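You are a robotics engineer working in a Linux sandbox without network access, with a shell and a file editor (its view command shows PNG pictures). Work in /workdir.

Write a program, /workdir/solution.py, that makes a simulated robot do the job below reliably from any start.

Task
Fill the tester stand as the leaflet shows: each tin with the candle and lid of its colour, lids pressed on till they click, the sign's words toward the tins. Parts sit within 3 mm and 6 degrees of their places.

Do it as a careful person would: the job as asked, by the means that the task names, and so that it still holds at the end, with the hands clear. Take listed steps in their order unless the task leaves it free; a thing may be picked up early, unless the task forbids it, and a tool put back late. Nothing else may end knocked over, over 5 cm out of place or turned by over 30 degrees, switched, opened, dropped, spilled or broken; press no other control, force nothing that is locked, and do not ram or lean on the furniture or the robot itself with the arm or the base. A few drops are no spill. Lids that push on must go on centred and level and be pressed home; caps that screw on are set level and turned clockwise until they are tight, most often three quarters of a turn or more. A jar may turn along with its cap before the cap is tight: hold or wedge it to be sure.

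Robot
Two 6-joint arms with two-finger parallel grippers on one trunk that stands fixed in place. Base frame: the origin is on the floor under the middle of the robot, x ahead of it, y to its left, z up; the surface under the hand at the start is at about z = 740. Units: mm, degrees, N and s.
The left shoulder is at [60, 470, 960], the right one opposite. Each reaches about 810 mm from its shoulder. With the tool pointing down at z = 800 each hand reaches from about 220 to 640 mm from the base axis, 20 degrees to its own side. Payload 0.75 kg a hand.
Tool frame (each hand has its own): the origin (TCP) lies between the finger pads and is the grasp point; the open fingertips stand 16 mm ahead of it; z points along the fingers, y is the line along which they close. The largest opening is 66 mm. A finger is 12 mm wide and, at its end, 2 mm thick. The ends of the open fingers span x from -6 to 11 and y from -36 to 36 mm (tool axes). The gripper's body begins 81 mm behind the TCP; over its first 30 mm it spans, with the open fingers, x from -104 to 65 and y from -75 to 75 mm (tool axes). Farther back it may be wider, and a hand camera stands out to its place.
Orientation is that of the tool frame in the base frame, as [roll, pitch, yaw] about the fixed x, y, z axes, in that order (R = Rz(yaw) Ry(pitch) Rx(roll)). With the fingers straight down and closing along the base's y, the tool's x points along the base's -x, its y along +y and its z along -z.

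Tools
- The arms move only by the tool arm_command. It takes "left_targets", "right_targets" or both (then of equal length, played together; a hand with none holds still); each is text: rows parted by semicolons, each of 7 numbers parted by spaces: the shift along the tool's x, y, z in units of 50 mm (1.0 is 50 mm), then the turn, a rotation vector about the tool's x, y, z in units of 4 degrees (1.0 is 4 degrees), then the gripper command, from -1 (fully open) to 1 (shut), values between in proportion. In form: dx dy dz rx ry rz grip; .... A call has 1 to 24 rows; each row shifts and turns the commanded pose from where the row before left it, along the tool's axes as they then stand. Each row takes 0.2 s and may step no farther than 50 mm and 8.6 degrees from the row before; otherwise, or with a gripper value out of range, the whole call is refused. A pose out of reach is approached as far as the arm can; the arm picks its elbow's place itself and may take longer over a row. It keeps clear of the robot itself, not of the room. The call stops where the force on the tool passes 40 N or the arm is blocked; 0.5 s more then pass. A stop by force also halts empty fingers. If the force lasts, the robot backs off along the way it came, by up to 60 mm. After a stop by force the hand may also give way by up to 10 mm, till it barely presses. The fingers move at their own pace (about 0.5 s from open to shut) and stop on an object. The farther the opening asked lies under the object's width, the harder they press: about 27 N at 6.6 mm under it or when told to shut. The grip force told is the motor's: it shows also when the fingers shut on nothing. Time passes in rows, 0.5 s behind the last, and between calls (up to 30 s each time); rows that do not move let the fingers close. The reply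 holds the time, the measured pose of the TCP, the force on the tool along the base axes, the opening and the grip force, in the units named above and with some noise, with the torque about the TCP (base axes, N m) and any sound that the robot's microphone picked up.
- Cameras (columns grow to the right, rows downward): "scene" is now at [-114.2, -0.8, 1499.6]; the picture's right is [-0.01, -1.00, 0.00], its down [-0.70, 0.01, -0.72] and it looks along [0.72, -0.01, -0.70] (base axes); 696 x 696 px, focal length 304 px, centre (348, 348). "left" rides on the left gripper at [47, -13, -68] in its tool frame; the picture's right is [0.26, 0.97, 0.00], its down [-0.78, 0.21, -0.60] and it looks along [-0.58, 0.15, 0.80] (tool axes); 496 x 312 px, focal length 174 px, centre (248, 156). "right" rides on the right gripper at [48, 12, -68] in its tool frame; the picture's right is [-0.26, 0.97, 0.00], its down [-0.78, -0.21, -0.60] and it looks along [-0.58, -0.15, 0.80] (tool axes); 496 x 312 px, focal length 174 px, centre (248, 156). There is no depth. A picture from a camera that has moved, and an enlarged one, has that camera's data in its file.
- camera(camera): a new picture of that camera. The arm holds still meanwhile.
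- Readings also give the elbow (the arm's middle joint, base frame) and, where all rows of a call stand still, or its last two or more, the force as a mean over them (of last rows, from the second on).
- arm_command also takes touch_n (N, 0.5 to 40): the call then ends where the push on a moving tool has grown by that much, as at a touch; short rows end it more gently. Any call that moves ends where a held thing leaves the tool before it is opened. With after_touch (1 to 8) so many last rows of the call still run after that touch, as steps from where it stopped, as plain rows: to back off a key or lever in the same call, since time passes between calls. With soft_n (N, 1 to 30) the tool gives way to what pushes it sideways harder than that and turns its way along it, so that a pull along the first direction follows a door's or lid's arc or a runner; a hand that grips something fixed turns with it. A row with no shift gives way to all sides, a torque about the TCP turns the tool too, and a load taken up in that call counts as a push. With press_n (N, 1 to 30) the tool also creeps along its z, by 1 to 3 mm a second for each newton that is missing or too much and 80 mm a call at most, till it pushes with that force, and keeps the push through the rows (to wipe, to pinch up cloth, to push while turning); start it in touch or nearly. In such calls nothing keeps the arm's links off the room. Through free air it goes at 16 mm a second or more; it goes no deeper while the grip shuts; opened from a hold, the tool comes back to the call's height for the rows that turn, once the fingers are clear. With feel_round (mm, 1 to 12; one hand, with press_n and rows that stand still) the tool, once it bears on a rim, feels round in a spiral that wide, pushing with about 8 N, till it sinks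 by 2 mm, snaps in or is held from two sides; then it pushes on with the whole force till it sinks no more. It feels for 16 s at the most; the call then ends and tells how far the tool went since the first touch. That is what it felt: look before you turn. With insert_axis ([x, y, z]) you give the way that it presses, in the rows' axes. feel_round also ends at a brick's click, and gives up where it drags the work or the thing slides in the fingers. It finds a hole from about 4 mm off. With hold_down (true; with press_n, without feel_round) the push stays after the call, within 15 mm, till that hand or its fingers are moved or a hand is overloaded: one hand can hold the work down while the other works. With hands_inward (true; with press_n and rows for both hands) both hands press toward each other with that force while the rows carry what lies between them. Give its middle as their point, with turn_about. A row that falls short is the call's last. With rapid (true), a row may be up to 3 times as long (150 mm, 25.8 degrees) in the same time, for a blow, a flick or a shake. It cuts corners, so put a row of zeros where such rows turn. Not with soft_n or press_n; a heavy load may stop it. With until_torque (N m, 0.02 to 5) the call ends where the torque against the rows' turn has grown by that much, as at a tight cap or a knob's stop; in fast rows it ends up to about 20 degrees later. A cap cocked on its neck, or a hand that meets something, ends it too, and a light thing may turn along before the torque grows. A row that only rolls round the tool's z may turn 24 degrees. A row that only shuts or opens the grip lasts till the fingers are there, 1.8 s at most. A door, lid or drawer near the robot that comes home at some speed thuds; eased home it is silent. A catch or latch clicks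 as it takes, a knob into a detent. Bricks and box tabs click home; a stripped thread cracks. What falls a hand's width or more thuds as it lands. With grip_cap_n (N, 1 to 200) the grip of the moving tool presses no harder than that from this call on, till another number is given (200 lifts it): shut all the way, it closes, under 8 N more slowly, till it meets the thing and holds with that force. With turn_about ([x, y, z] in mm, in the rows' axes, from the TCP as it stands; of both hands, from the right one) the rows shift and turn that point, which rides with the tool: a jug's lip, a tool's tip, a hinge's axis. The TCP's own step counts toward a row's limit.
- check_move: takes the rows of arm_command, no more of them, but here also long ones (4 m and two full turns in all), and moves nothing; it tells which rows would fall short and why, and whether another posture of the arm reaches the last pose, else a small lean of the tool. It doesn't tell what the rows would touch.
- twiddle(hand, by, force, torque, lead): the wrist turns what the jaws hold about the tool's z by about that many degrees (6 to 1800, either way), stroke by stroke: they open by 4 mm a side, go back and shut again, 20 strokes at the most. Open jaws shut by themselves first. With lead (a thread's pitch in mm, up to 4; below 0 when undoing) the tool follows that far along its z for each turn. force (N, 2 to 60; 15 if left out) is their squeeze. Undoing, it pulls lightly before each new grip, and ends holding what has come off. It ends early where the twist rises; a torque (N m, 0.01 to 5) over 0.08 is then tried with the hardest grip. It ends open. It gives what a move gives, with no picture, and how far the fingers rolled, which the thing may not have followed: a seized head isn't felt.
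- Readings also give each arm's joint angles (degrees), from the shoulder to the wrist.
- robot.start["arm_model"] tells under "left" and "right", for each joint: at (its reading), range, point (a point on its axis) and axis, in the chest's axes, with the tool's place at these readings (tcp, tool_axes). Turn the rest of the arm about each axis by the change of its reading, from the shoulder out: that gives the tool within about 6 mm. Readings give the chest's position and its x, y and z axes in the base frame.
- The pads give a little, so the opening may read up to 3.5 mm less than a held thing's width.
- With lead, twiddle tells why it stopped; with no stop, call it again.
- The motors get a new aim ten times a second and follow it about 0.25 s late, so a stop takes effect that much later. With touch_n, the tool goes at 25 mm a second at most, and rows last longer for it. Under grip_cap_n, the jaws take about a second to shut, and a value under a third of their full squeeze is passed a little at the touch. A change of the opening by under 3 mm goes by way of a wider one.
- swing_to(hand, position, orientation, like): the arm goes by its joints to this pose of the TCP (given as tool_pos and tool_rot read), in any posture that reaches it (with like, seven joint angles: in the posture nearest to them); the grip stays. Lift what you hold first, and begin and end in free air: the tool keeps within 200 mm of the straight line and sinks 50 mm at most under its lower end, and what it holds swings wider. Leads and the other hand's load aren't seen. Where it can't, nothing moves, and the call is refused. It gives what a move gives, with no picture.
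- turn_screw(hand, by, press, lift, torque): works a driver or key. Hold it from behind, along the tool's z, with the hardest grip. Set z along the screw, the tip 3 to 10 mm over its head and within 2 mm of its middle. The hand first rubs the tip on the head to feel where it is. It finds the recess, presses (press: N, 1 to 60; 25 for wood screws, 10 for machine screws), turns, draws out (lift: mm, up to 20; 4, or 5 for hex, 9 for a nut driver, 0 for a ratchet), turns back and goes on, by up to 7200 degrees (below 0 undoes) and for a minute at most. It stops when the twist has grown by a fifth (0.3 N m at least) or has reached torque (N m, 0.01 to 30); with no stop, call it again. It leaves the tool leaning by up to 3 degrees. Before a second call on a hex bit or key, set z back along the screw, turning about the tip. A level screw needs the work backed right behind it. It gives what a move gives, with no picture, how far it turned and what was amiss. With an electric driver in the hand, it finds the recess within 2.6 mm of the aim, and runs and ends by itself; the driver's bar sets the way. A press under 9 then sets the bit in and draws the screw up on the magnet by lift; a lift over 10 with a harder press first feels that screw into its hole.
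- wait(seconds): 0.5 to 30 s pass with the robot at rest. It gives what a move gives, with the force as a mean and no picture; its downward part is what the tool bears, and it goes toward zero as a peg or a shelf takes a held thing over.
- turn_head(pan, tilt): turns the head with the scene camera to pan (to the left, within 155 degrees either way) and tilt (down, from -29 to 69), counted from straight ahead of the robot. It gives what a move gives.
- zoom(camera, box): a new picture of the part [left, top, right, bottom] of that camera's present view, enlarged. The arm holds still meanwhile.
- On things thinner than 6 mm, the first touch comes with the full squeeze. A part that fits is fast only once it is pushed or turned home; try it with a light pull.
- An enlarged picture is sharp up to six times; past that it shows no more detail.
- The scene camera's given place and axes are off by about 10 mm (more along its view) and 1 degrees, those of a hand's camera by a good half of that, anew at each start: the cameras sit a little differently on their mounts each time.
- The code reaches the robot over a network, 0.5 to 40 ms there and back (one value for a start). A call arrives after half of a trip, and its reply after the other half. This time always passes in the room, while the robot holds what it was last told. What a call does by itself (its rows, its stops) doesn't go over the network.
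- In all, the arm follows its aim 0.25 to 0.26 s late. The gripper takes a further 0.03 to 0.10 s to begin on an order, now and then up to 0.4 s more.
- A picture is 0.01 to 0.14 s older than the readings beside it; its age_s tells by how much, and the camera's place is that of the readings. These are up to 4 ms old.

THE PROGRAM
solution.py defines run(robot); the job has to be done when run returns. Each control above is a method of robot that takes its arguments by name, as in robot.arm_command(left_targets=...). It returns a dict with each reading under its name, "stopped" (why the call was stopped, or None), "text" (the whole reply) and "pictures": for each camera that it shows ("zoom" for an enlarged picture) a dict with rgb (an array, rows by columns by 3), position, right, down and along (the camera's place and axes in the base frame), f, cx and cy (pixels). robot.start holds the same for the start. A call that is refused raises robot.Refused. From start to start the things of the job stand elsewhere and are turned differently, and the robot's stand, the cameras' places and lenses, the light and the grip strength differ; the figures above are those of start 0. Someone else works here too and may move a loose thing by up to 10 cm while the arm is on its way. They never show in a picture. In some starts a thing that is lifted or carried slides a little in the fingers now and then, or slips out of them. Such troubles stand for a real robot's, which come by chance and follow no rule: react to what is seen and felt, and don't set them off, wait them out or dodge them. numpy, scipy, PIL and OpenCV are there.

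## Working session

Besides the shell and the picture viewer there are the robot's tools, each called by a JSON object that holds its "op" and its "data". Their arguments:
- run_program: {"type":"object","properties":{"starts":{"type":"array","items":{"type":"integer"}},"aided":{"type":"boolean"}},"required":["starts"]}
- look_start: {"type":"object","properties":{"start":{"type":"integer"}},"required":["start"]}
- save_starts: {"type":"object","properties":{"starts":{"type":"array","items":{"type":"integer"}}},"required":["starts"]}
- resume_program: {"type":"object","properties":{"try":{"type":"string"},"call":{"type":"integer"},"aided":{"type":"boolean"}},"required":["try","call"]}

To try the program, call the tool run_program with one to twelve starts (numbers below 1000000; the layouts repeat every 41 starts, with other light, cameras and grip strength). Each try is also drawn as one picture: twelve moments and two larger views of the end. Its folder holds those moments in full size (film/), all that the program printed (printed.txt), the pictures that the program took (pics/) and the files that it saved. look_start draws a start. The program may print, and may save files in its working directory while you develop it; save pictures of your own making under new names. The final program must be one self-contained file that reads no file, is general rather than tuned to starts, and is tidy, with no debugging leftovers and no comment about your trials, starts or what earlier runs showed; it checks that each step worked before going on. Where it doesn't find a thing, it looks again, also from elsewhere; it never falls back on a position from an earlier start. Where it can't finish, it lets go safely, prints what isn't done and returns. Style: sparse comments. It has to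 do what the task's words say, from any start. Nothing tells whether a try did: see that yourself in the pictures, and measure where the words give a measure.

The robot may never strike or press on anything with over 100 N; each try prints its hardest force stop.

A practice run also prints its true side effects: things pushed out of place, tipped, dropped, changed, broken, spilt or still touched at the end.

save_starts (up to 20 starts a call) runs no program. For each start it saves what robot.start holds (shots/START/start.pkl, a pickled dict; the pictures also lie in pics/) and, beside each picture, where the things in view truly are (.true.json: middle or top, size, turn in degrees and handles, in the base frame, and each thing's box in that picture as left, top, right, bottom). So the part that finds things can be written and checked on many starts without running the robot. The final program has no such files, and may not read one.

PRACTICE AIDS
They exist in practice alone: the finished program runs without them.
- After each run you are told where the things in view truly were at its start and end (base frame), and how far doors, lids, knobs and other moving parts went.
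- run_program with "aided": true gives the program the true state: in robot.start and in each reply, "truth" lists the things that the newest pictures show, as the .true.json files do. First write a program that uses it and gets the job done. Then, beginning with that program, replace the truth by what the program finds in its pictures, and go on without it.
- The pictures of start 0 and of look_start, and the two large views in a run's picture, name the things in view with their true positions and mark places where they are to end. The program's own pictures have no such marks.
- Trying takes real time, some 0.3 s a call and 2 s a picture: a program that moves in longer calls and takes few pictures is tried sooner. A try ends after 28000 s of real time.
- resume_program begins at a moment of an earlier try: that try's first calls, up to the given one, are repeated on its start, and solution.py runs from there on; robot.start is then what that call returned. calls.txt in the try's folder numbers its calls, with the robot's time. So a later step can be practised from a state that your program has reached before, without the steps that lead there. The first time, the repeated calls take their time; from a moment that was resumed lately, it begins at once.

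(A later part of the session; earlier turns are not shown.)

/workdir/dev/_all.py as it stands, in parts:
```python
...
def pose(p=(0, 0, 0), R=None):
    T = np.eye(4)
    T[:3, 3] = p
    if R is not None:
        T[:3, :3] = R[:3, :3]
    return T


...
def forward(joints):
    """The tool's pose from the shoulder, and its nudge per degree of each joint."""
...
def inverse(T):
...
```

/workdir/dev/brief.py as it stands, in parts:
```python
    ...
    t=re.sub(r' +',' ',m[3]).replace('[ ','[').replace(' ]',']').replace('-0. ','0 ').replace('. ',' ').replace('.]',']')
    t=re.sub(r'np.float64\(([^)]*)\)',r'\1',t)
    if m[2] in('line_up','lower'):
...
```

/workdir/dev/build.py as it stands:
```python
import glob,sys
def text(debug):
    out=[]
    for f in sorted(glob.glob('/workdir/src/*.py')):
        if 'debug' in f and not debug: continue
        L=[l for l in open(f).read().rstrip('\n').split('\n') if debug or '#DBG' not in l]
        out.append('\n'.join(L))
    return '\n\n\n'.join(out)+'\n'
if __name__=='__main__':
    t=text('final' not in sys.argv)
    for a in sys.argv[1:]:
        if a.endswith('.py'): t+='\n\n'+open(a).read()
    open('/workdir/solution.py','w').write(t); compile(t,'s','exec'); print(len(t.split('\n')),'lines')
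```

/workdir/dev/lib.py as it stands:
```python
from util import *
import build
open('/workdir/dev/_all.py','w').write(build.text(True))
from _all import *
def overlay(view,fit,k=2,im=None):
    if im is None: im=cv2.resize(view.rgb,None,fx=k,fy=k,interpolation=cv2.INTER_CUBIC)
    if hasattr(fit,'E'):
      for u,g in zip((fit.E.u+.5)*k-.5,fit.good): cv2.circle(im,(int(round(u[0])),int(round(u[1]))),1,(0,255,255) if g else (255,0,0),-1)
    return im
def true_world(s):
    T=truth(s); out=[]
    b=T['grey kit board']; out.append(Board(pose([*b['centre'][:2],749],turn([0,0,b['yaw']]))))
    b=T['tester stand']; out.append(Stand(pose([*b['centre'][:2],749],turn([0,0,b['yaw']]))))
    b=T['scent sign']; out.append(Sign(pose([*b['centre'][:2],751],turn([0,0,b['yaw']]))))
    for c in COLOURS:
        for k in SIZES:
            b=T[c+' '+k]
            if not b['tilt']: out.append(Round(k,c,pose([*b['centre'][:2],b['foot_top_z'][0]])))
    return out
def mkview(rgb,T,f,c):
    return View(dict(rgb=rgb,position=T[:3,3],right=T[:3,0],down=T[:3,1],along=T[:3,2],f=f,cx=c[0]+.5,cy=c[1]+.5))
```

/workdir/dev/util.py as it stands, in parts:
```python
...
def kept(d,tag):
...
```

```bash
cd /workdir/dev; cat > t17.py <<'E'
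from lib import *
L=pickle.load(open('../runs/015_start5/log.pkl','rb'))
def variants(T):
    r=Rotation.from_matrix(T[:3,:3])
    yield 'none',T
    for q in (0.01,0.005,np.radians(.5)):
        yield f'rotvec{q:.4f}',pose(T[:3,3],Rotation.from_rotvec((r.as_rotvec()/q).round()*q).as_matrix())
    for q in (0.01,0.005,1/256): yield f'quat{q}',pose(T[:3,3],Rotation.from_quat((r.as_quat()/q).round()*q).as_matrix())
    yield 'euler.5',pose(T[:3,3],Rotation.from_euler('xyz',(r.as_euler('xyz',degrees=True)*2).round()/2,degrees=True).as_matrix())
    yield 'euler.01',pose(T[:3,3],Rotation.from_euler('xyz',r.as_euler('xyz').round(2)).as_matrix())
import collections
R=collections.defaultdict(list)
for l in L:
    for n,T in variants(forward(l[1])[0]): R[n].append(inverse(T)-l[2])
for n in R: print(n,np.diff(np.array(R[n]),axis=0).std(0).round(3))
D=kept('018_start*','drive'); R=collections.defaultdict(list)
for c,side,c0,j0,cmds,c1,j1,F,lags,f1,f2,held in D:
    if f2=='step_down' and j1[4]-j0[4]<-.2:
        for n,T in variants(forward(c1)[0]): R[n].append((inverse(T)-j1)[4])
print({n:(np.mean(v).round(2),np.std(v).round(2)) for n,v in R.items()})
L=pickle.load(open('../runs/011_start5/log.pkl','rb')); A=[];B=[]
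for tag,c,r in L:
    q=np.delete(r['right_joint angles'],2)-90*np.eye(6)[2]; T,J=forward(q)
    A.append(c-q); B.append(np.degrees(J[:3]).T@np.array(r['right_ft_force'])/1000+J[3:].T@np.array(r['right_moment']))
A,B=np.array(A),np.array(B)
for k in range(6): print(k,np.polyfit(A[:,k],B[:,k],1),np.corrcoef(A[:,k],B[:,k])[0,1].round(2),'torque range',B[:,k].min().round(2),B[:,k].max().round(2),'lag',A[:,k].min().round(2),A[:,k].max().round(2))
E
python3 t17.py | sed 's/np.float64//g'
```

```text
none [0.05 0.09 0.12 0.18 0.18 0.2 ]
rotvec0.0100 [0.07 0.12 0.21 0.24 0.31 0.29]
rotvec0.0050 [0.06 0.1  0.15 0.21 0.21 0.22]
rotvec0.0087 [0.07 0.12 0.2  0.25 0.28 0.25]
quat0.01 [0.11 0.14 0.26 0.4  0.37 0.46]
quat0.005 [0.09 0.12 0.19 0.28 0.29 0.32]
quat0.00390625 [0.08 0.12 0.19 0.26 0.29 0.29]
euler.5 [0.08 0.11 0.18 0.26 0.28 0.28]
euler.01 [0.08 0.11 0.17 0.28 0.26 0.33]
{'none': ((-0.34), (0.25)), 'rotvec0.0100': ((-0.39), (0.37)), 'rotvec0.0050': ((-0.34), (0.26)), 'rotvec0.0087': ((-0.31), (0.32)), 'quat0.01': ((-0.28), (0.61)), 'quat0.005': ((-0.27), (0.34)), 'quat0.00390625': ((-0.37), (0.33)), 'euler.5': ((-0.46), (0.36)), 'euler.01': ((-0.24), (0.38))}
0 [-1.16 -0.05] -0.24 torque range -0.81 0.83 lag -0.22 0.16
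1 [-0.42 -0.47] -0.42 torque range -1.83 1.54 lag -3.11 -0.01
2 [-1.93 -0.8 ] -0.28 torque range -2.21 2.14 lag -0.79 -0.09
3 [-0.13  0.  ] -0.35 torque range -0.2 0.2 lag -0.35 0.5
4 [-1.13  0.08] -0.43 torque range -1.38 1.29 lag -0.7 0.55
5 [ 0.02 -0.  ] 0.14 torque range -0.07 0.05 lag -0.5 0.4
```

```bash
cd /workdir; wc -l src/* dev/*.py; cat src/a_base.py src/b_things.py
```

```text
   115 src/a_base.py
   255 src/b_things.py
   196 src/c_vision.py
   208 src/d_scene.py
   118 src/e_kit.py
   182 src/f_arm.py
   199 src/g_hand.py
    93 src/h_plan.py
   194 src/i_job.py
    49 src/y_debug.py
  1627 dev/_all.py
    58 dev/base0.py
    16 dev/brief.py
    13 dev/build.py
    52 dev/geo0.py
    21 dev/lib.py
     1 dev/only.py
     9 dev/p_arm.py
     9 dev/p_arm2.py
    24 dev/p_arm3.py
    13 dev/p_arm4.py
    10 dev/p_scene.py
     8 dev/show.py
    10 dev/t1.py
    18 dev/t10.py
    14 dev/t11.py
    13 dev/t12.py
    27 dev/t13.py
    20 dev/t14.py
    24 dev/t15.py
    16 dev/t16.py
    26 dev/t17.py
    29 dev/t2.py
    25 dev/t3.py
    14 dev/t4.py
    68 dev/t5.py
    19 dev/t6.py
    23 dev/t7.py
    10 dev/t8.py
    21 dev/t9.py
    25 dev/util.py
  3872 total
"""Fills the candle tester stand: tins, then candles, then lids, then the sign.

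Poses are 4x4 matrices in mm. The kit's parts are tracked by fitting their edges to the pictures,
which also tells where each hand truly is.
"""
import itertools

import cv2
import numpy as np
from scipy.spatial.transform import Rotation

TABLE_Z = 740.0
BOARD_Z = 749.0
BOARD_HALF = np.array([310.0, 130.0])
COLOURS = ('pink', 'purple', 'green')  # left to right on the leaflet, slot at the back
SIZES = {'tin': (26.0, 36.0), 'candle': (23.5, 24.0), 'lid': (28.5, 12.0)}  # radius, height
SEAT_IN_TIN = {'candle': 3.0, 'lid': 26.0}
TIN_WALL = 1.2
LID_FILLET = 1.5
STAND_HALF = (106.0, 50.0)
STAND_TOP = 24.0
CHAMFER = 1.5
POCKETS = {c: np.array([68.0 * (i - 1), -14.0]) for i, c in enumerate(COLOURS)}
POCKET_RADIUS = 26.6
POCKET_FLOOR = 12.0
SLOT_Y = 36.0
SLOT_HALF = (28.6, 2.3)
SLOT_FLOOR = 14.0
SIGN_HALF = (28.0, 2.0)
SIGN_HEIGHT = 70.0
HOLDER_DEPTH = 13.0
FULL_GAP = 66.0
PINCH = np.array([4.1, 0.0, 15.0])  # where the toed-in fingertips meet, in the tool frame
EX, EY, EZ = np.eye(3)


class Setback(Exception):
    """A step did not work out and may be tried again."""


def turn(vector):
    return cv2.Rodrigues(np.radians(np.asarray(vector, float)))[0]


def turn_vector(R):
    return Rotation.from_matrix(R[:3, :3]).as_rotvec(degrees=True)


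def pose(p=(0, 0, 0), R=None):
    T = np.eye(4)
    T[:3, 3] = p
    if R is not None:
        T[:3, :3] = R[:3, :3]
    return T


def inv(T):
    return pose(-T[:3, :3].T @ T[:3, 3], T[:3, :3].T)


def apply(T, X):
    return np.asarray(X, float) @ T[:3, :3].T + T[:3, 3]


def shifted(T, d):
    return pose(T[:3, 3] + d, T)


def nudged(T, x):
    return pose(T[:3, 3] + x[:3], turn(x[3:]) @ T[:3, :3])


def offset(A, B):
    """The nudge that takes B to A."""
    return np.r_[A[:3, 3] - B[:3, 3], turn_vector(A[:3, :3] @ B[:3, :3].T)]


def norm(v):
    return np.linalg.norm(v, axis=-1)


def unit(v):
    return v / (np.linalg.norm(v, axis=-1, keepdims=True) + 1e-12)


def angle(a, b):
    return np.degrees(np.arccos(np.clip(unit(a) @ unit(b), -1, 1)))


def align(a, b):
    return turn(unit(np.cross(a, b)) * angle(a, b))


def upright(T):
    return T[2, 2] > 0.7


def way_up(T):
    return T[:3, 2] if upright(T) else EZ


def spread(shift, twist, R=np.eye(3)):
    """Covariance of a nudge, from its deviations along and about the axes R."""
    C = np.zeros((6, 6))
    for k, s in ((0, shift), (3, twist)):
        C[k:k + 3, k:k + 3] = R[:3, :3] @ np.diag(np.ones(3) * np.square(s)) @ R[:3, :3].T
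    return C


def lattice(lo, hi, step):
    return np.array(list(itertools.product(*(np.linspace(a, b, int(abs(b - a) / step) + 2) for a, b in zip(lo, hi)))))


def best_first(scored):
    return sorted(scored, key=lambda entry: -entry[0])
PINK, PURPLE, GREEN, WOOD, GREY, BLACK, ANY = range(7)
LOST, LOOSE, HELD, SEATED = 'lost', 'loose', 'held', 'seated'


def edge_rows(X, tangent, inward, material, outline=True, shade=0, weight=1.0):
    """Edge samples: point, step to the next one, direction to the inside, and the inside's look."""
    E = np.empty((len(X), 13))
    E[:, :3], E[:, 3:6], E[:, 6:9] = X, tangent, inward
    E[:, 9:] = material, outline, shade, weight
    return E


def segment(a, b, inward, material, step=1.5, **look):
    a, b = np.asarray(a, float), np.asarray(b, float)
    n = max(2, int(norm(b - a) / step))
    return edge_rows(a + (np.arange(n)[:, None] + 0.5) / n * (b - a), (b - a) / n, inward, material, **look)


def rectangle(centre, u, v, material, **look):
    centre = np.asarray(centre, float)
    return [segment(centre + a - b, centre + a + b, -unit(a), material, **look)
            for a, b in ((u, v), (-u, v), (v, u), (-v, u))]


def spokes(n):
    a = np.arange(n) * 2 * np.pi / n
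    return np.c_[np.cos(a), np.sin(a), np.zeros(n)]


RING = spokes(120)
RING_STEP = np.cross(EZ, RING) * 2 * np.pi / len(RING)


def box_sides(lo, hi, eye):
    """The sides of a box's faces: their ends, then the normal and slant of that face and of the next one."""
    centre, half = np.add(hi, lo) / 2, np.subtract(hi, lo) / 2
    faces = [(n, unit(eye - centre - n * half) @ n) for n in (EX, EY, EZ, -EX, -EY, -EZ)]
    for (n, slant), (m, next_slant) in itertools.permutations(faces, 2):
        if slant > max(next_slant, 0) and not n @ m:
            middle, along = centre + (n + m) * half, (1 - np.abs(n + m)) * half
            yield middle - along, middle + along, n, slant, m, next_slant


def box_solid(lo, hi):
    """Convex solids are rows (n, d) of planes, with n.x + d < 0 inside."""
    return np.r_[np.c_[np.eye(3), -np.asarray(hi, float)], np.c_[-np.eye(3), lo]]


def hidden_by(solid, eye, X, margin):
    start = solid[:, :3] @ eye + solid[:, 3] - margin
    rate = (X - eye) @ solid[:, :3].T
    rate[np.abs(rate) < 1e-9] = 1e-9
    t = -start / rate
    return np.where(rate < 0, t, 0).max(1) < np.where(rate > 0, t, 1).min(1).clip(max=1)


class Thing:
    kind = colour = state = carrier = None
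    height = 0.0

    def __init__(self, T):
        self.T = T

    @property
    def T(self):
        return self.carrier.T @ self.local if self.carrier else self.local

    @T.setter
    def T(self, T):
        self.local = inv(self.carrier.T) @ T if self.carrier else T

    def moves_with(self, body):
        return self is body or bool(self.carrier and self.carrier.moves_with(body))

    @property
    def p(self):
        return self.T[:3, 3]

    @property
    def axis(self):
        return self.T[:3, 2]

    @property
    def middle(self):
        return self.p + self.axis * self.height / 2

    @property
    def name(self):
        return f'{self.colour} {self.kind}' if self.colour else self.kind

    def distance(self, X):
        return (apply(inv(self.T), X) @ self.solid[:, :3].T + self.solid[:, 3]).max(-1)

    def hides(self, eye, X, margin=0.0):
        return hidden_by(self.solid, apply(inv(self.T), eye), apply(inv(self.T), X), margin)

    def covers(self, eye, X, margin):
        """Like hides, but what lies in an open tin stays in sight."""
        return self.hides(eye, X, margin)

    def painted(self, eye, X):
        """Which of the rays from eye to X meet the thing's own colour."""
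        return self.hides(eye, X)


class Board(Thing):
    kind = 'board'
    solid = box_solid([*-BOARD_HALF, TABLE_Z - BOARD_Z], [*BOARD_HALF, 0])

    def edges(self, eye):
        return rectangle([0, 0, 0], BOARD_HALF[0] * EX, BOARD_HALF[1] * EY, GREY, step=4)


class Round(Thing):
    """A tin, candle or lid; the origin is the middle of its underside."""

    def __init__(self, kind, colour, T):
        super().__init__(T)
        self.kind, self.colour = kind, colour
        self.radius, self.height = SIZES[kind]
        self.material = COLOURS.index(colour)
        self.solid = np.r_[np.c_[spokes(24), np.full(24, -self.radius)], [[0, 0, 1, -self.height], [0, 0, -1, 0]]]

    def through_mouth(self, eye, X, margin=0.0):
        eye, X = apply(inv(self.T), eye), apply(inv(self.T), X)
        mouth = eye + (X - eye) * (self.height - eye[2]) / np.minimum(X[:, 2:] - eye[2], -1e-6)
        return (norm(mouth[:, :2]) < self.radius - margin) & (self.kind == 'tin' and eye[2] > self.height)

    def covers(self, eye, X, margin):
        return self.hides(eye, X, margin) & ~(self.through_mouth(eye, X, margin + TIN_WALL) & (self.distance(X) < -2))

    def painted(self, eye, X):
        return self.hides(eye, X) & ~self.through_mouth(eye, X)

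    def edges(self, eye):
        r, h, paint = self.radius, self.height, self.material
        near = RING @ eye > r
        top, step = r * RING + h * EZ, r * RING_STEP
        if self.kind == 'lid':
            core = top - LID_FILLET * (RING + EZ)
            ray = eye - core
            top = core + LID_FILLET * unit(np.abs(ray[:, 2:]) * RING + np.abs((ray * RING).sum(1))[:, None] * EZ)
        out = []
        for rim, up, facing in ((top, EZ, eye[2] > h), (r * RING, -EZ, eye[2] < 0)):
            hollow = self.kind == ('tin' if up[2] > 0 else 'lid')
            if not facing:
                out.append(edge_rows(rim, step, -RING - up, paint)[near])
            elif hollow:
                out.append(edge_rows(rim - TIN_WALL * RING, step, -RING - up, ANY, outline=False, shade=-1, weight=0.4)[~near])
                out.append(edge_rows(rim, step, RING - up, paint)[near])
            else:
                out.append(edge_rows(rim, step, -RING - up, paint)[~near])
                if self.kind == 'candle':
                    out.append(edge_rows(rim, step, up - RING, paint, outline=False, shade=1)[near])
        if norm(eye[:2]) > r:
            for sign in (-1, 1):
                n = turn(sign * np.degrees(np.arccos(r / norm(eye[:2]))) * EZ) @ unit(eye * [1, 1, 0])
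                out.append(segment(r * n + EZ, r * n + (h - 1.5) * EZ, -n, paint))
        return out


class Stand(Thing):
    kind = 'stand'
    corners = ([-STAND_HALF[0], -STAND_HALF[1], 2.0], [*STAND_HALF, STAND_TOP])
    solid = box_solid(*corners)

    def edges(self, eye):
        out = [segment(a, b, -n - m, WOOD, outline=next_slant <= 0)
               for a, b, n, _, m, next_slant in box_sides(*self.corners, eye) if m[2] >= 0]
        lip = STAND_TOP - CHAMFER
        for paint, (x, y) in enumerate(POCKETS.values()):
            ring, step = POCKET_RADIUS * RING + [x, y, 0], POCKET_RADIUS * RING_STEP
            far = (unit(eye - ring) * RING).sum(1) < -0.15
            out.append(edge_rows(ring + lip * EZ, step, -RING - EZ, WOOD, outline=False, shade=-1)[far])
            floor = ring + POCKET_FLOOR * EZ
            mouth = floor + (eye - floor) * (lip - POCKET_FLOOR) / max(eye[2] - POCKET_FLOOR, 1)
            seen = far & (norm(mouth[:, :2] - [x, y]) < POCKET_RADIUS - 2)
            out.append(edge_rows(floor, step, -RING - EZ, WOOD, outline=False, shade=1, weight=0.4)[seen])
            if eye[1] < -STAND_HALF[1] - 0.25 * norm(eye - [x, -STAND_HALF[1], 13]):
                out += rectangle([x, -STAND_HALF[1], 13], 30 * EX, 7.5 * EZ, paint, weight=0.4)
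        centre = np.array([0, SLOT_Y, lip])
        for E in rectangle(centre, SLOT_HALF[0] * EX, SLOT_HALF[1] * EY, ANY, outline=False, shade=-1, weight=0.6):
            low = ((eye - E[:, :3]) * (E[:, 6:9] + EZ)).sum(1) < 0
            E[low, :3] += CHAMFER * (EZ - E[low, 6:9])
            if abs(eye[1] - SLOT_Y) < 2.5 * (eye[2] - STAND_TOP):
                out.append(E)
        return out


class Sign(Thing):
    """The origin is the middle of its lower edge; the words face along -y."""
    kind = 'sign'
    material = BLACK
    radius, height = SIGN_HALF[0], SIGN_HEIGHT
    corners = ([-SIGN_HALF[0], -SIGN_HALF[1], 0], [*SIGN_HALF, SIGN_HEIGHT])
    solid = box_solid(*corners)

    def edges(self, eye):
        """Seen at a low slant, a face mirrors the room instead of looking black."""
        out = []
        for a, b, n, slant, m, next_slant in box_sides(*self.corners, eye):
            if slant > 0.3 and next_slant <= 0:
                out.append(segment(a, b, -m, BLACK, shade=-1))
            elif slant > 0.3 and next_slant < 0.25 and m[1]:
                out.append(segment(a, b, -m, BLACK, outline=False, shade=-1, weight=0.6))
            elif next_slant <= 0:
                out.append(segment(a, b, -n - m, ANY, outline=False, shade=-1, weight=0.3))
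        return out


class Block(Thing):
    """Something that only hides things and is in the way."""
    kind = 'block'

    def __init__(self, T, solid):
        super().__init__(T)
        self.solid = solid

    def edges(self, eye):
        return []


def finger_section(back, gap, side):
    """A finger's corners that far behind its tip: inner and outer on the -x side, then on the +x side."""
    inner, outer = gap / 2 + 0.1 * back, gap / 2 + 1.95 + 0.437 * back
    lo = -0.74 - 0.361 * back
    xy = [(lo, inner), (lo, outer), (9.1 + 0.26 * back, inner), (8.98 + 0.202 * back, outer)]
    return np.array([(x, side * y, 16 - back) for x, y in xy])


def finger_blocks(T, gap):
    out = []
    for side in (-1, 1):
        wedge = np.array([[0, 0, 1, -16], [0, 0, -1, -45], [-1, 0, 0.361, -6.52], [1, 0, 0.25, -13.1],
                          [0, -side, -0.1, gap / 2 + 1.6], [0, side, 0.437, -gap / 2 - 8.94]])
        ys = sorted((side * (gap / 2 + 4), side * (gap / 2 + 38)))
        out += [Block(T, wedge), Block(T, box_solid([-24, ys[0], -90], [31, ys[1], -37]))]
    return out


class Fingers(Thing):
    kind = 'fingers'

    def __init__(self, gap):
        super().__init__(pose())
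        self.gap = gap

    def edges(self, eye):
        out = []
        for side in (-1, 1):
            tip, a, b, c = (finger_section(back, self.gap, side) for back in (0, 2, 36, 55))
            out += [segment(a[0], c[0], EX + side * EY, BLACK, shade=-1),
                    segment(tip[0] + EX, tip[2] - EX, side * EY - EZ, BLACK, step=1, shade=-1, weight=2),
                    segment(a[3], b[3], -EX - side * EY, BLACK, shade=-1)]
        return out
```

```bash
cd /workdir; cat src/c_vision.py src/d_scene.py
```

```text
def sample(image, u):
    u = np.asarray(u, np.float32)
    flat = u.reshape(-1, u.shape[-2], 2)
    parts = [cv2.remap(image, flat[k:k + 30000], None, cv2.INTER_LINEAR, borderMode=cv2.BORDER_REPLICATE)
             for k in range(0, len(flat), 30000)]
    return np.concatenate(parts).reshape(u.shape[:-1] + image.shape[2:])


class View:
    def __init__(self, picture):
        self.rgb = np.asarray(picture['rgb'], np.uint8)
        U, _, V = np.linalg.svd(np.array([picture['right'], picture['down'], picture['along']], float).T)
        self.T = pose(picture['position'], U @ V)
        self.f = picture['f']
        self.centre = np.array([picture['cx'], picture['cy']]) - 0.5
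        self.size = np.array(self.rgb.shape[1::-1])
        self.image = cv2.GaussianBlur(self.rgb.astype(np.float32), (0, 0), 0.7)
        hue, sat, value = cv2.split(cv2.cvtColor(self.image, cv2.COLOR_RGB2HSV))
        tinted = (sat > 0.11) & (sat * value > 11)
        masks = [tinted & ((hue > 318) | (hue < 9)), tinted & (hue > 245) & (hue <= 318),
                 tinted & (hue > 80) & (hue < 175), (sat > 0.24) & (hue > 12) & (hue < 55) & (value > 30),
                 (sat < 0.2) & (value > 50) & (value < 215), (value < 95) & (sat * value < 28), value >= 0]
        self.masks = [m.astype(np.float32) for m in masks]
        self.value, self.sat = value, sat

    def project(self, X):
        Y = apply(inv(self.T), X)
        return self.f * Y[..., :2] / np.maximum(Y[..., 2:], 1.0) + self.centre

    def rays(self, u):
        u = np.asarray(u, float)
        return unit(np.concatenate([(u - self.centre) / self.f, np.ones(u.shape[:-1] + (1,))], -1)) @ self.T[:3, :3].T

    def on_plane(self, u, z):
        ray = self.rays(u)
        return self.T[:3, 3] + ray * (z - self.T[2, 3]) / ray[..., 2:]

    def contains(self, u, border=3):
        return ((u > border) & (u < self.size - 1 - border)).all(-1)


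class Edges:
    """The edge samples of some things that a view should show, about three pixels apart."""

    def __init__(self, view, things, blockers):
        eye = view.T[:3, 3]
        parts = [np.vstack([np.empty((0, 13))] + t.edges(apply(inv(t.T), eye))) for t in things]
        for t, E in zip(things, parts):
            E[:, :9] = (E[:, :9].reshape(-1, 3) @ t.T[:3, :3].T).reshape(-1, 9)
            E[:, :3] += t.p
        E = np.vstack(parts)
        owner = np.repeat(np.arange(len(things)), [len(p) for p in parts])
        u = view.project(E[:, :3])
        step = view.project(E[:, :3] + 0.5 * E[:, 3:6]) - view.project(E[:, :3] - 0.5 * E[:, 3:6])
        depth = (E[:, :3] - eye) @ view.T[:3, 2]
        keep = np.diff(np.floor(np.cumsum(np.minimum(norm(step) / 3, 1))), prepend=0) > 0
        index = np.flatnonzero(keep & view.contains(u) & (depth > 15))
        for b in blockers:
            margin = -0.5 if b.kind == 'board' else 2.0 * norm(b.p - eye) / view.f
            margin = min(margin, 0.8) if b.kind == 'stand' else margin
            hidden = b.covers(eye, E[index, :3], margin)
            if b in things:
                hidden &= owner[index] != things.index(b)
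            index = index[~hidden]
        E, depth = E[index], depth[index, None]
        self.view, self.X, self.u, self.owner = view, E[:, :3], u[index], owner[index]
        self.material, self.outline, self.shade, self.weight = E[:, 9].astype(int), E[:, 10] > 0, E[:, 11], E[:, 12]
        self.tangent = unit(step[index])
        n = self.tangent[:, ::-1] * [-1, 1]
        inward = view.project(self.X + 0.3 * E[:, 6:9]) - self.u
        self.normal = n * np.where((inward * n).sum(1) > 0, -1, 1)[:, None]
        along = -(self.normal * (self.u - view.centre)).sum(1, keepdims=True)
        self.gradient = np.c_[view.f * self.normal, along] / depth @ view.T[:3, :3].T

    def masks_at(self, masks, u):
        out = np.zeros(u.shape[:-1], np.float32)
        for m in np.unique(self.material):
            out[self.material == m] = sample(masks[m], u[self.material == m])
        return out

    def candidates(self, reach):
        """Where along each outward normal the picture has edges, and how well these suit."""
        s = np.arange(-reach - 1, reach + 1.01, 0.5)
        u = self.u[:, None] + s[:, None] * self.normal[:, None]
        profile = sum(sample(self.view.image, u + k * self.tangent[:, None]) for k in (-1.2, 0, 1.2)) / 3
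        change = profile[:, 2:] - profile[:, :-2]
        g = norm(change)
        a, b, c = g[:, :-2], g[:, 1:-1], g[:, 2:]
        where = s[2:-2] + (0.25 * (a - c) / np.minimum(a - 2 * b + c, -1e-6)).clip(-0.5, 0.5)
        u, n = u[:, 2:-2], self.normal[:, None]
        inside = np.maximum(*(self.masks_at(self.view.masks, u - k * n) for k in (1.2, 2.2)))
        outside = self.masks_at(self.view.masks, u + 3 * n) * self.outline[:, None]
        quality = ((b >= a) & (b > c) & (b > 3.5)) * b / (b + 12) * (0.08 + 0.92 * inside) * (1 - 0.5 * outside)
        return where, quality * (self.shade[:, None] * change[:, 1:-1].sum(2) <= 0)


class Fit:
    """How well the edges of each thing were found, and how sure the poses are."""

    def __init__(self):
        self.share, self.count, self.sought, self.cov = {}, {}, {}, {}

    def found(self, thing, share=0.5, count=15):
        return self.share.get(thing, 0) >= share and self.count.get(thing, 0) >= count

    def merit(self, thing):
        sought = self.sought.get(thing, 0)
        return self.share.get(thing, 0) * sought / (sought + 4)

    def total(self):
        return sum(self.count.values())

    def overall(self):
        return self.total() / max(sum(self.sought.values()), 1)


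def refine(view, things, blockers, free, reaches=(6, 3, 2), priors=None):
    """Moves the view and things in `free` (a dict of covariances) till the edges match the picture."""
    bodies = list(free)
    priors = {b: (priors or {}).get(b, b.T) for b in bodies}
    information = np.zeros((6 * len(bodies),) * 2)
    for k, b in enumerate(bodies):
        information[6 * k:6 * k + 6, 6 * k:6 * k + 6] = np.linalg.inv(free[b])
    fit = Fit()
    for reach in reaches:
        E = Edges(view, things, blockers)
        if len(E.X) < 6:
            return Fit()
        where, quality = E.candidates(reach)
        J = np.hstack([np.c_[E.gradient, np.radians(np.cross(E.X - b.T[:3, 3], E.gradient))]
                       * (-1 if b is view else np.array([t.moves_with(b) for t in things])[E.owner, None])
                       for b in bodies])
        pull = information @ np.concatenate([offset(priors[b], b.T) for b in bodies])
        x, rows = np.zeros(J.shape[1]), np.arange(len(J))
        for scale in np.geomspace(0.6 * reach, max(0.2 * reach, 0.6), 5):
            match = quality / (1 + ((where - (J @ x)[:, None]) / scale) ** 2)
            best = match.argmax(1)
            d = where[rows, best]
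            w = E.weight * match[rows, best] / (1 + ((d - J @ x) / (2 * scale)) ** 2) / scale ** 2
            H = J.T @ (J * w[:, None]) + information
            x = np.linalg.solve(H, J.T @ (w * d) + pull)
        for k, b in enumerate(bodies):
            b.T = nudged(b.T, x[6 * k:6 * k + 6])
    good = (np.abs(d - J @ x) < 1.0) & (quality[rows, best] > 0.15)
    cov = np.linalg.inv(H)
    fit.cov = {b: cov[6 * k:6 * k + 6, 6 * k:6 * k + 6] for k, b in enumerate(bodies)}
    for k, t in enumerate(things):
        mine = E.owner == k
        fit.count[t], fit.sought[t] = int(good[mine].sum()), int(mine.sum())
        fit.share[t] = (E.weight * good)[mine].sum() / max(E.weight[mine].sum(), 1)
    fit.E, fit.good, fit.res = E, good, d - J @ x  #DBG
    return fit


def rough_poses(view, things, blockers, body, cov, tries=1500, keep=3):
    """Poses of the view or of a thing, drawn from cov, at which the outlines enclose the right colours."""
    E = Edges(view, things, blockers)
    if E.outline.sum() < 6:
        return []
    weight = E.outline / np.sqrt(np.bincount(E.owner, E.outline)[E.owner] + 20)
    index = np.flatnonzero(E.outline)
    index = index[::1 + len(index) // 300]
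    X, normal, weight, E.material = E.X[index], E.normal[index, None], weight[index], E.material[index]
    origin, sign = body.T[:3, 3], -1 if body is view else 1
    random = np.random.default_rng(0)
    root = np.linalg.cholesky(cov)

    def score(x, blur):
        masks = {m: cv2.GaussianBlur(view.masks[m], (0, 0), blur) for m in np.unique(E.material)}
        R = Rotation.from_rotvec(sign * x[:, 3:], degrees=True).as_matrix()
        u = view.project(np.einsum('kij,nj->nki', R, X - origin) + origin + sign * x[:, :3])
        contrast = E.masks_at(masks, u - 1.3 * blur * normal) - E.masks_at(masks, u + 1.3 * blur * normal)
        return weight @ contrast

    x = random.normal(size=(tries, 6)) @ root.T * random.uniform(0.3, 1.5, (tries, 1))
    for blur, scale, count in ((4, 0.3, 20), (2.5, 0.12, 10), (1.5, 0.05, keep)):
        best = x[np.argsort(-score(x, blur))[:count]]
        x = np.r_[best, np.repeat(best, 30, 0) + scale * random.normal(size=(30 * count, 6)) @ root.T]
    return [nudged(body.T, b) for b in best]


def search(view, things, blockers, body, free, reaches=(5, 3, 2)):
    """Like refine, where `body` may be far from where it is thought to be."""
    priors = {b: b.T for b in free}
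    results = []
    for start in [body.T] + rough_poses(view, things, blockers, body, free[body]):
        for b in free:
            b.T = priors[b]
        body.T = start
        fit = refine(view, things, blockers, free, reaches, priors)
        merit = sum(fit.count[t] * fit.share[t] for t in fit.count)
        results.append((merit, fit, {b: b.T for b in free}))
    _, fit, poses = max(results, key=lambda r: r[0])
    for b in free:
        b.T = poses[b]
    return fit
def plan_view(view, mask, z, step):
    """A grid on the plane at height z, and the mask's values there."""
    x, y = np.meshgrid(np.arange(150, 1000, step), np.arange(-750, 750, step), indexing='ij')
    X = np.dstack([x, y, np.full(x.shape, z)])
    u = view.project(X)
    plan = sample(mask.astype(np.float32), u)
    plan[~view.contains(u)] = 0
    return X, plan


def correlate(image, kernel):
    return cv2.filter2D(image, -1, kernel.astype(np.float32), borderType=cv2.BORDER_CONSTANT)


def edge_field(image):
    """Edge directions as the cosine and sine of twice their angle, fading where there is no edge."""
    gx, gy = np.gradient(np.atleast_3d(image).astype(np.float32), axis=(0, 1))
    strength = (gx * gx + gy * gy).sum(2) + 100
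    return [cv2.GaussianBlur(f.sum(2) / strength, (0, 0), 0.8) for f in (gx * gx - gy * gy, 2 * gx * gy)]


def blobs(mask, least):
    count, labels, stats, _ = cv2.connectedComponentsWithStats(mask.astype(np.uint8))
    return [np.argwhere(labels == k)[:, ::-1] for k in range(1, count) if stats[k, cv2.CC_STAT_AREA] >= least]


def guess_board(view, step=8):
    X, plan = plan_view(view, view.masks[GREY] * (view.value > 80), BOARD_Z, step)
    grid = step * np.dstack(np.mgrid[-45:46, -45:46])
    found = []
    for yaw in range(-120, -59, 2):
        R = turn(yaw * EZ)
        outside = (np.abs(grid @ R[:2, :2]) - BOARD_HALF).max(-1)
        inner, outer = outside < 0, (outside > step) & (outside < 3 * step)
        score = correlate(plan, inner / inner.sum() - outer / outer.sum())
        found.append((score.max(), pose(X.reshape(-1, 3)[score.argmax()], R)))
    return Board(best_first(found)[0][1])


def find_board(view):
    """Finds the board and corrects the view's pose by it."""
    board, given = guess_board(view), view.T
    refine(view, [board], [], {board: spread([20, 20, 0.01], [0.01, 0.01, 3])}, (12, 8))
    fit = refine(view, [board], [], {view: spread([8, 8, 16], 1.0, view.T)}, (12, 8, 4, 2, 2))
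    if not fit.found(board, 0.4):
        raise Setback('the kit board is not in sight')
    back = nudged(view.T, offset(given, view.T) * [1, 1, 0, 0, 0, 1]) @ inv(view.T)
    board.T, view.T = back @ board.T, back @ view.T
    return board


def stand_guesses(view, board, step=3):
    X, plan = plan_view(view, view.image, BOARD_Z + STAND_TOP - 1, step)
    field = edge_field(plan)
    near = (np.abs(apply(inv(board.T), X)[..., :2]) < BOARD_HALF + 60).all(-1)
    grid = step * np.dstack(np.mgrid[-42:43, -42:43])
    found = []
    for yaw in range(0, 360, 4):
        R = turn(yaw * EZ)
        local = grid @ R[:2, :2]
        depth = np.min([(STAND_HALF - np.abs(local)).min(-1), (np.abs(local - [0, SLOT_Y]) - SLOT_HALF).max(-1)]
                       + [norm(local - p) - POCKET_RADIUS for p in POCKETS.values()], 0)
        score = near * sum(map(correlate, field, edge_field(30 * np.clip(depth / step, -1, 1))))
        found.append((score.max(), pose(X.reshape(-1, 3)[score.argmax()] - (STAND_TOP - 1) * EZ, R)))
    return [T for _, T in best_first(found)[:5]]


def find_stand(view, board, stand, load=(), blockers=()):
    """Sets the pose of the stand, which may already carry some parts."""
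    things, before = [stand, *load], stand.T
    blockers = [*blockers, *things]
    guesses = stand_guesses(view, board)
    if load:
        guesses += rough_poses(view, things, things, stand, spread([50, 50, 0.1], [0.1, 0.1, 20]), 4000)
    results = []
    for stand.T in guesses:
        for reaches in ((8, 6, 4, 3), (5, 3, 2)):
            fit = refine(view, things, blockers, {stand: spread([6, 6, 0.5], [1, 1, 3])}, reaches)
        results.append((fit.total() / (sum(fit.sought.values()) + 20), stand.T))
    share, stand.T = best_first(results)[0]
    note('find_stand', [round(r[0], 2) for r in results])  #DBG
    if share < 0.45:
        stand.T = before
        raise Setback('the stand is not in sight')
    if overhang(board, stand) < 15:
        stand.T = pose([*stand.p[:2], BOARD_Z], align(stand.axis, EZ) @ stand.T[:3, :3])


def find_leaflet(view, board):
    """The leaflet as a wall behind the board, if there is one."""
    X, pale = plan_view(view, (view.sat < 0.29) & (view.value > 150), TABLE_Z, 3)
    Y = apply(inv(board.T), X)
    pale = (pale > 0.5) & (Y[..., 1] > BOARD_HALF[1] + 5) & (Y[..., 1] < BOARD_HALF[1] + 280) & (abs(Y[..., 0]) < 420)
    patch = max(blobs(pale, 1500), key=len, default=None)
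    if patch is None:
        return []
    hull = cv2.approxPolyDP(cv2.convexHull(X[patch[:, 1], patch[:, 0], :2].astype(np.float32)), 8, True)[:, 0]
    sides = [(a, b) for a, b in zip(hull, np.roll(hull, 1, 0)) if abs(a[1] - b[1]) > 200]
    if not sides:
        return []
    a, b = min(sides, key=lambda s: s[0][0] + s[1][0])
    yaw, half = -np.degrees(np.arctan((a[0] - b[0]) / (a[1] - b[1]))), norm(a - b) / 2
    solid = box_solid([0, -half, 0], [200, half, 270])
    solid[3, :3] = turn(12 * EY) @ -EX
    return [Block(pose([*(a + b) / 2, TABLE_Z], turn(yaw * EZ)), solid)]


def past_edge(board, p):
    """How far a point lies outside the board, and which way that is."""
    local = apply(inv(board.T), p)[:2]
    beyond = np.abs(local) - BOARD_HALF
    way = np.sign(local) * (unit(beyond) if beyond.min() > 0 else beyond == beyond.max())
    return norm(beyond) if beyond.min() > 0 else beyond.max(), board.T[:3, :2] @ way


def overhang(board, stand):
    return max(past_edge(board, p)[0] for p in apply(stand.T, list(itertools.product(*zip(*stand.corners)))))


def resting_poses(part, board):
    """How the part may lie with its middle about where it is now, as poses with their covariances."""
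    out, way = past_edge(board, part.middle)
    on_side = abs(part.axis[2]) < 0.5
    rise = (SIGN_HALF[1] if part.kind == 'sign' else part.radius) if on_side else part.height / 2
    R = align(part.axis, part.axis * ([1, 1, 0] if on_side else EZ)) @ part.T[:3, :3]
    spin = 15 if on_side or part.kind == 'sign' else 0.1
    ways = [(z, 0) for z, fits in ((BOARD_Z, out < 5), (TABLE_Z, out > part.radius - 6)) if fits]
    if -8 < out < part.radius + 4:
        tilt = np.arcsin((BOARD_Z - TABLE_Z) / min(part.radius + out - 0.2 * rise, 2 * part.radius))
        ways.append((TABLE_Z + part.radius * np.sin(tilt), np.degrees(tilt)))
    for z, tilt in ways:
        tipped = turn(tilt * np.cross(EZ, way))
        T = pose([*part.middle[:2], z + rise * tipped[2, 2]], tipped @ R) @ pose(-part.height / 2 * EZ)
        yield T, spread([4, 4, 0.7], [3, 3, spin]) if tilt else spread([4, 4, 0.005], [0.005, 0.005, spin])


def window(view, part, margin):
    """Pixels round the part, and points behind it on their rays."""
    distance = norm(part.middle - view.T[:3, 3])
    n = int((np.hypot(part.radius, part.height / 2) + margin) * view.f / distance * 1.15)
    u = np.dstack(np.mgrid[-n:n + 1, -n:n + 1][::-1]) + np.round(view.project(part.middle))
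    return u, view.T[:3, 3] + view.rays(u).reshape(-1, 3) * (distance + 100)


def likeness(view, part, mask, blockers):
    """The overlap, from 0 to 1, of the mask with what the part would show there."""
    u, X = window(view, part, 8)
    eye = view.T[:3, 3]
    near = part.hides(eye, X, 6.0)
    X, seen = X[near], sample(mask, u).ravel()[near] > 0.5
    drawn = part.painted(eye, X)
    shows = drawn | ~part.hides(eye, X)
    for b in blockers:
        shows &= ~b.hides(eye, X - (100 + part.radius) * unit(X - eye))
    return (drawn & seen & shows).sum() / max(((drawn | seen) & shows).sum(), 0.25 * drawn.sum(), 1)


def attitudes(part, board, fallen):
    if not fallen:
        return [board.T[:3, :3]]
    lying = [turn(yaw * EZ) @ turn(90 * EX) for yaw in range(0, 360 if part.kind == 'tin' else 180, 20)]
    return {'sign': lying, 'candle': lying, 'tin': lying + [turn(180 * EX)], 'lid': []}[part.kind]


def sightings(view, part, board, others, fallen=False):
    """Poses at which the view may show the part, with a merit from 0 to 1 for each."""
    eye, before = view.T[:3, 3], part.T
    scale = view.f / norm(board.p - eye)
    mask = view.masks[part.material].copy()
    if part.kind == 'sign':
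        mask = cv2.morphologyEx(mask, cv2.MORPH_CLOSE, np.ones((int(4 * scale) * 2 + 1,) * 2))
    pixels = np.argwhere(mask > 0)[:, ::-1]
    X = view.on_plane(pixels, TABLE_Z)
    known = (np.abs(apply(inv(board.T), X)[:, :2]) > BOARD_HALF + 260).any(1)
    for t in others:
        known |= t.hides(eye, X - 45 * unit(X - eye)) if t.colour != part.colour or t.kind == 'block' else t.hides(eye, X, 1.0)
    mask[pixels[known, 1], pixels[known, 0]] = 0
    found = []
    for blob in blobs(mask, 120 * scale ** 2):
        if len(blob) > 12000 * scale ** 2:
            continue
        centre = view.on_plane(blob.mean(0), BOARD_Z + (12 if fallen else part.height / 2))
        guesses = []
        for R in attitudes(part, board, fallen):
            part.T = pose(centre, R) @ pose(-part.height / 2 * EZ)
            u, X = window(view, part, 6)
            drawn = part.painted(eye, X)
            kernel = 0.9 * drawn + 0.7 * part.hides(eye, X) - 0.6 * part.hides(eye, X, 4.0)
            kernel = kernel.reshape(u.shape[:2]) / max(drawn.sum(), 1)
            lo = np.maximum(blob.min(0) - len(u), 0)
            hi = blob.max(0) + len(u)
            score = correlate(mask[lo[1]:hi[1], lo[0]:hi[0]], kernel)
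            peaks = (score > 0.15) & (score == cv2.dilate(score, np.ones((len(u) // 2,) * 2)))
            for v in np.argwhere(peaks):
                pixel = v[::-1] + lo
                if norm(blob - pixel).min() < len(u) / 3:
                    guesses.append((score[tuple(v)], pixel, R))
        for _, pixel, R in best_first(guesses)[:2]:
            part.T = pose(view.on_plane(pixel, centre[2] - 3), R) @ pose(-part.height / 2 * EZ)
            for T, cov in list(resting_poses(part, board)):
                part.T = T
                part.T = shifted(T, view.on_plane(pixel, part.middle[2]) - part.middle)
                fit = refine(view, [part], others, {part: cov}, (4, 3, 2))
                if fit.found(part, 0.3, 8):
                    rests = np.exp(-(angle(part.axis, T[:3, 2]) / 15) ** 2)
                    found.append((rests * fit.share[part] * likeness(view, part, mask, others), part.T))
    part.T = before
    return found
```

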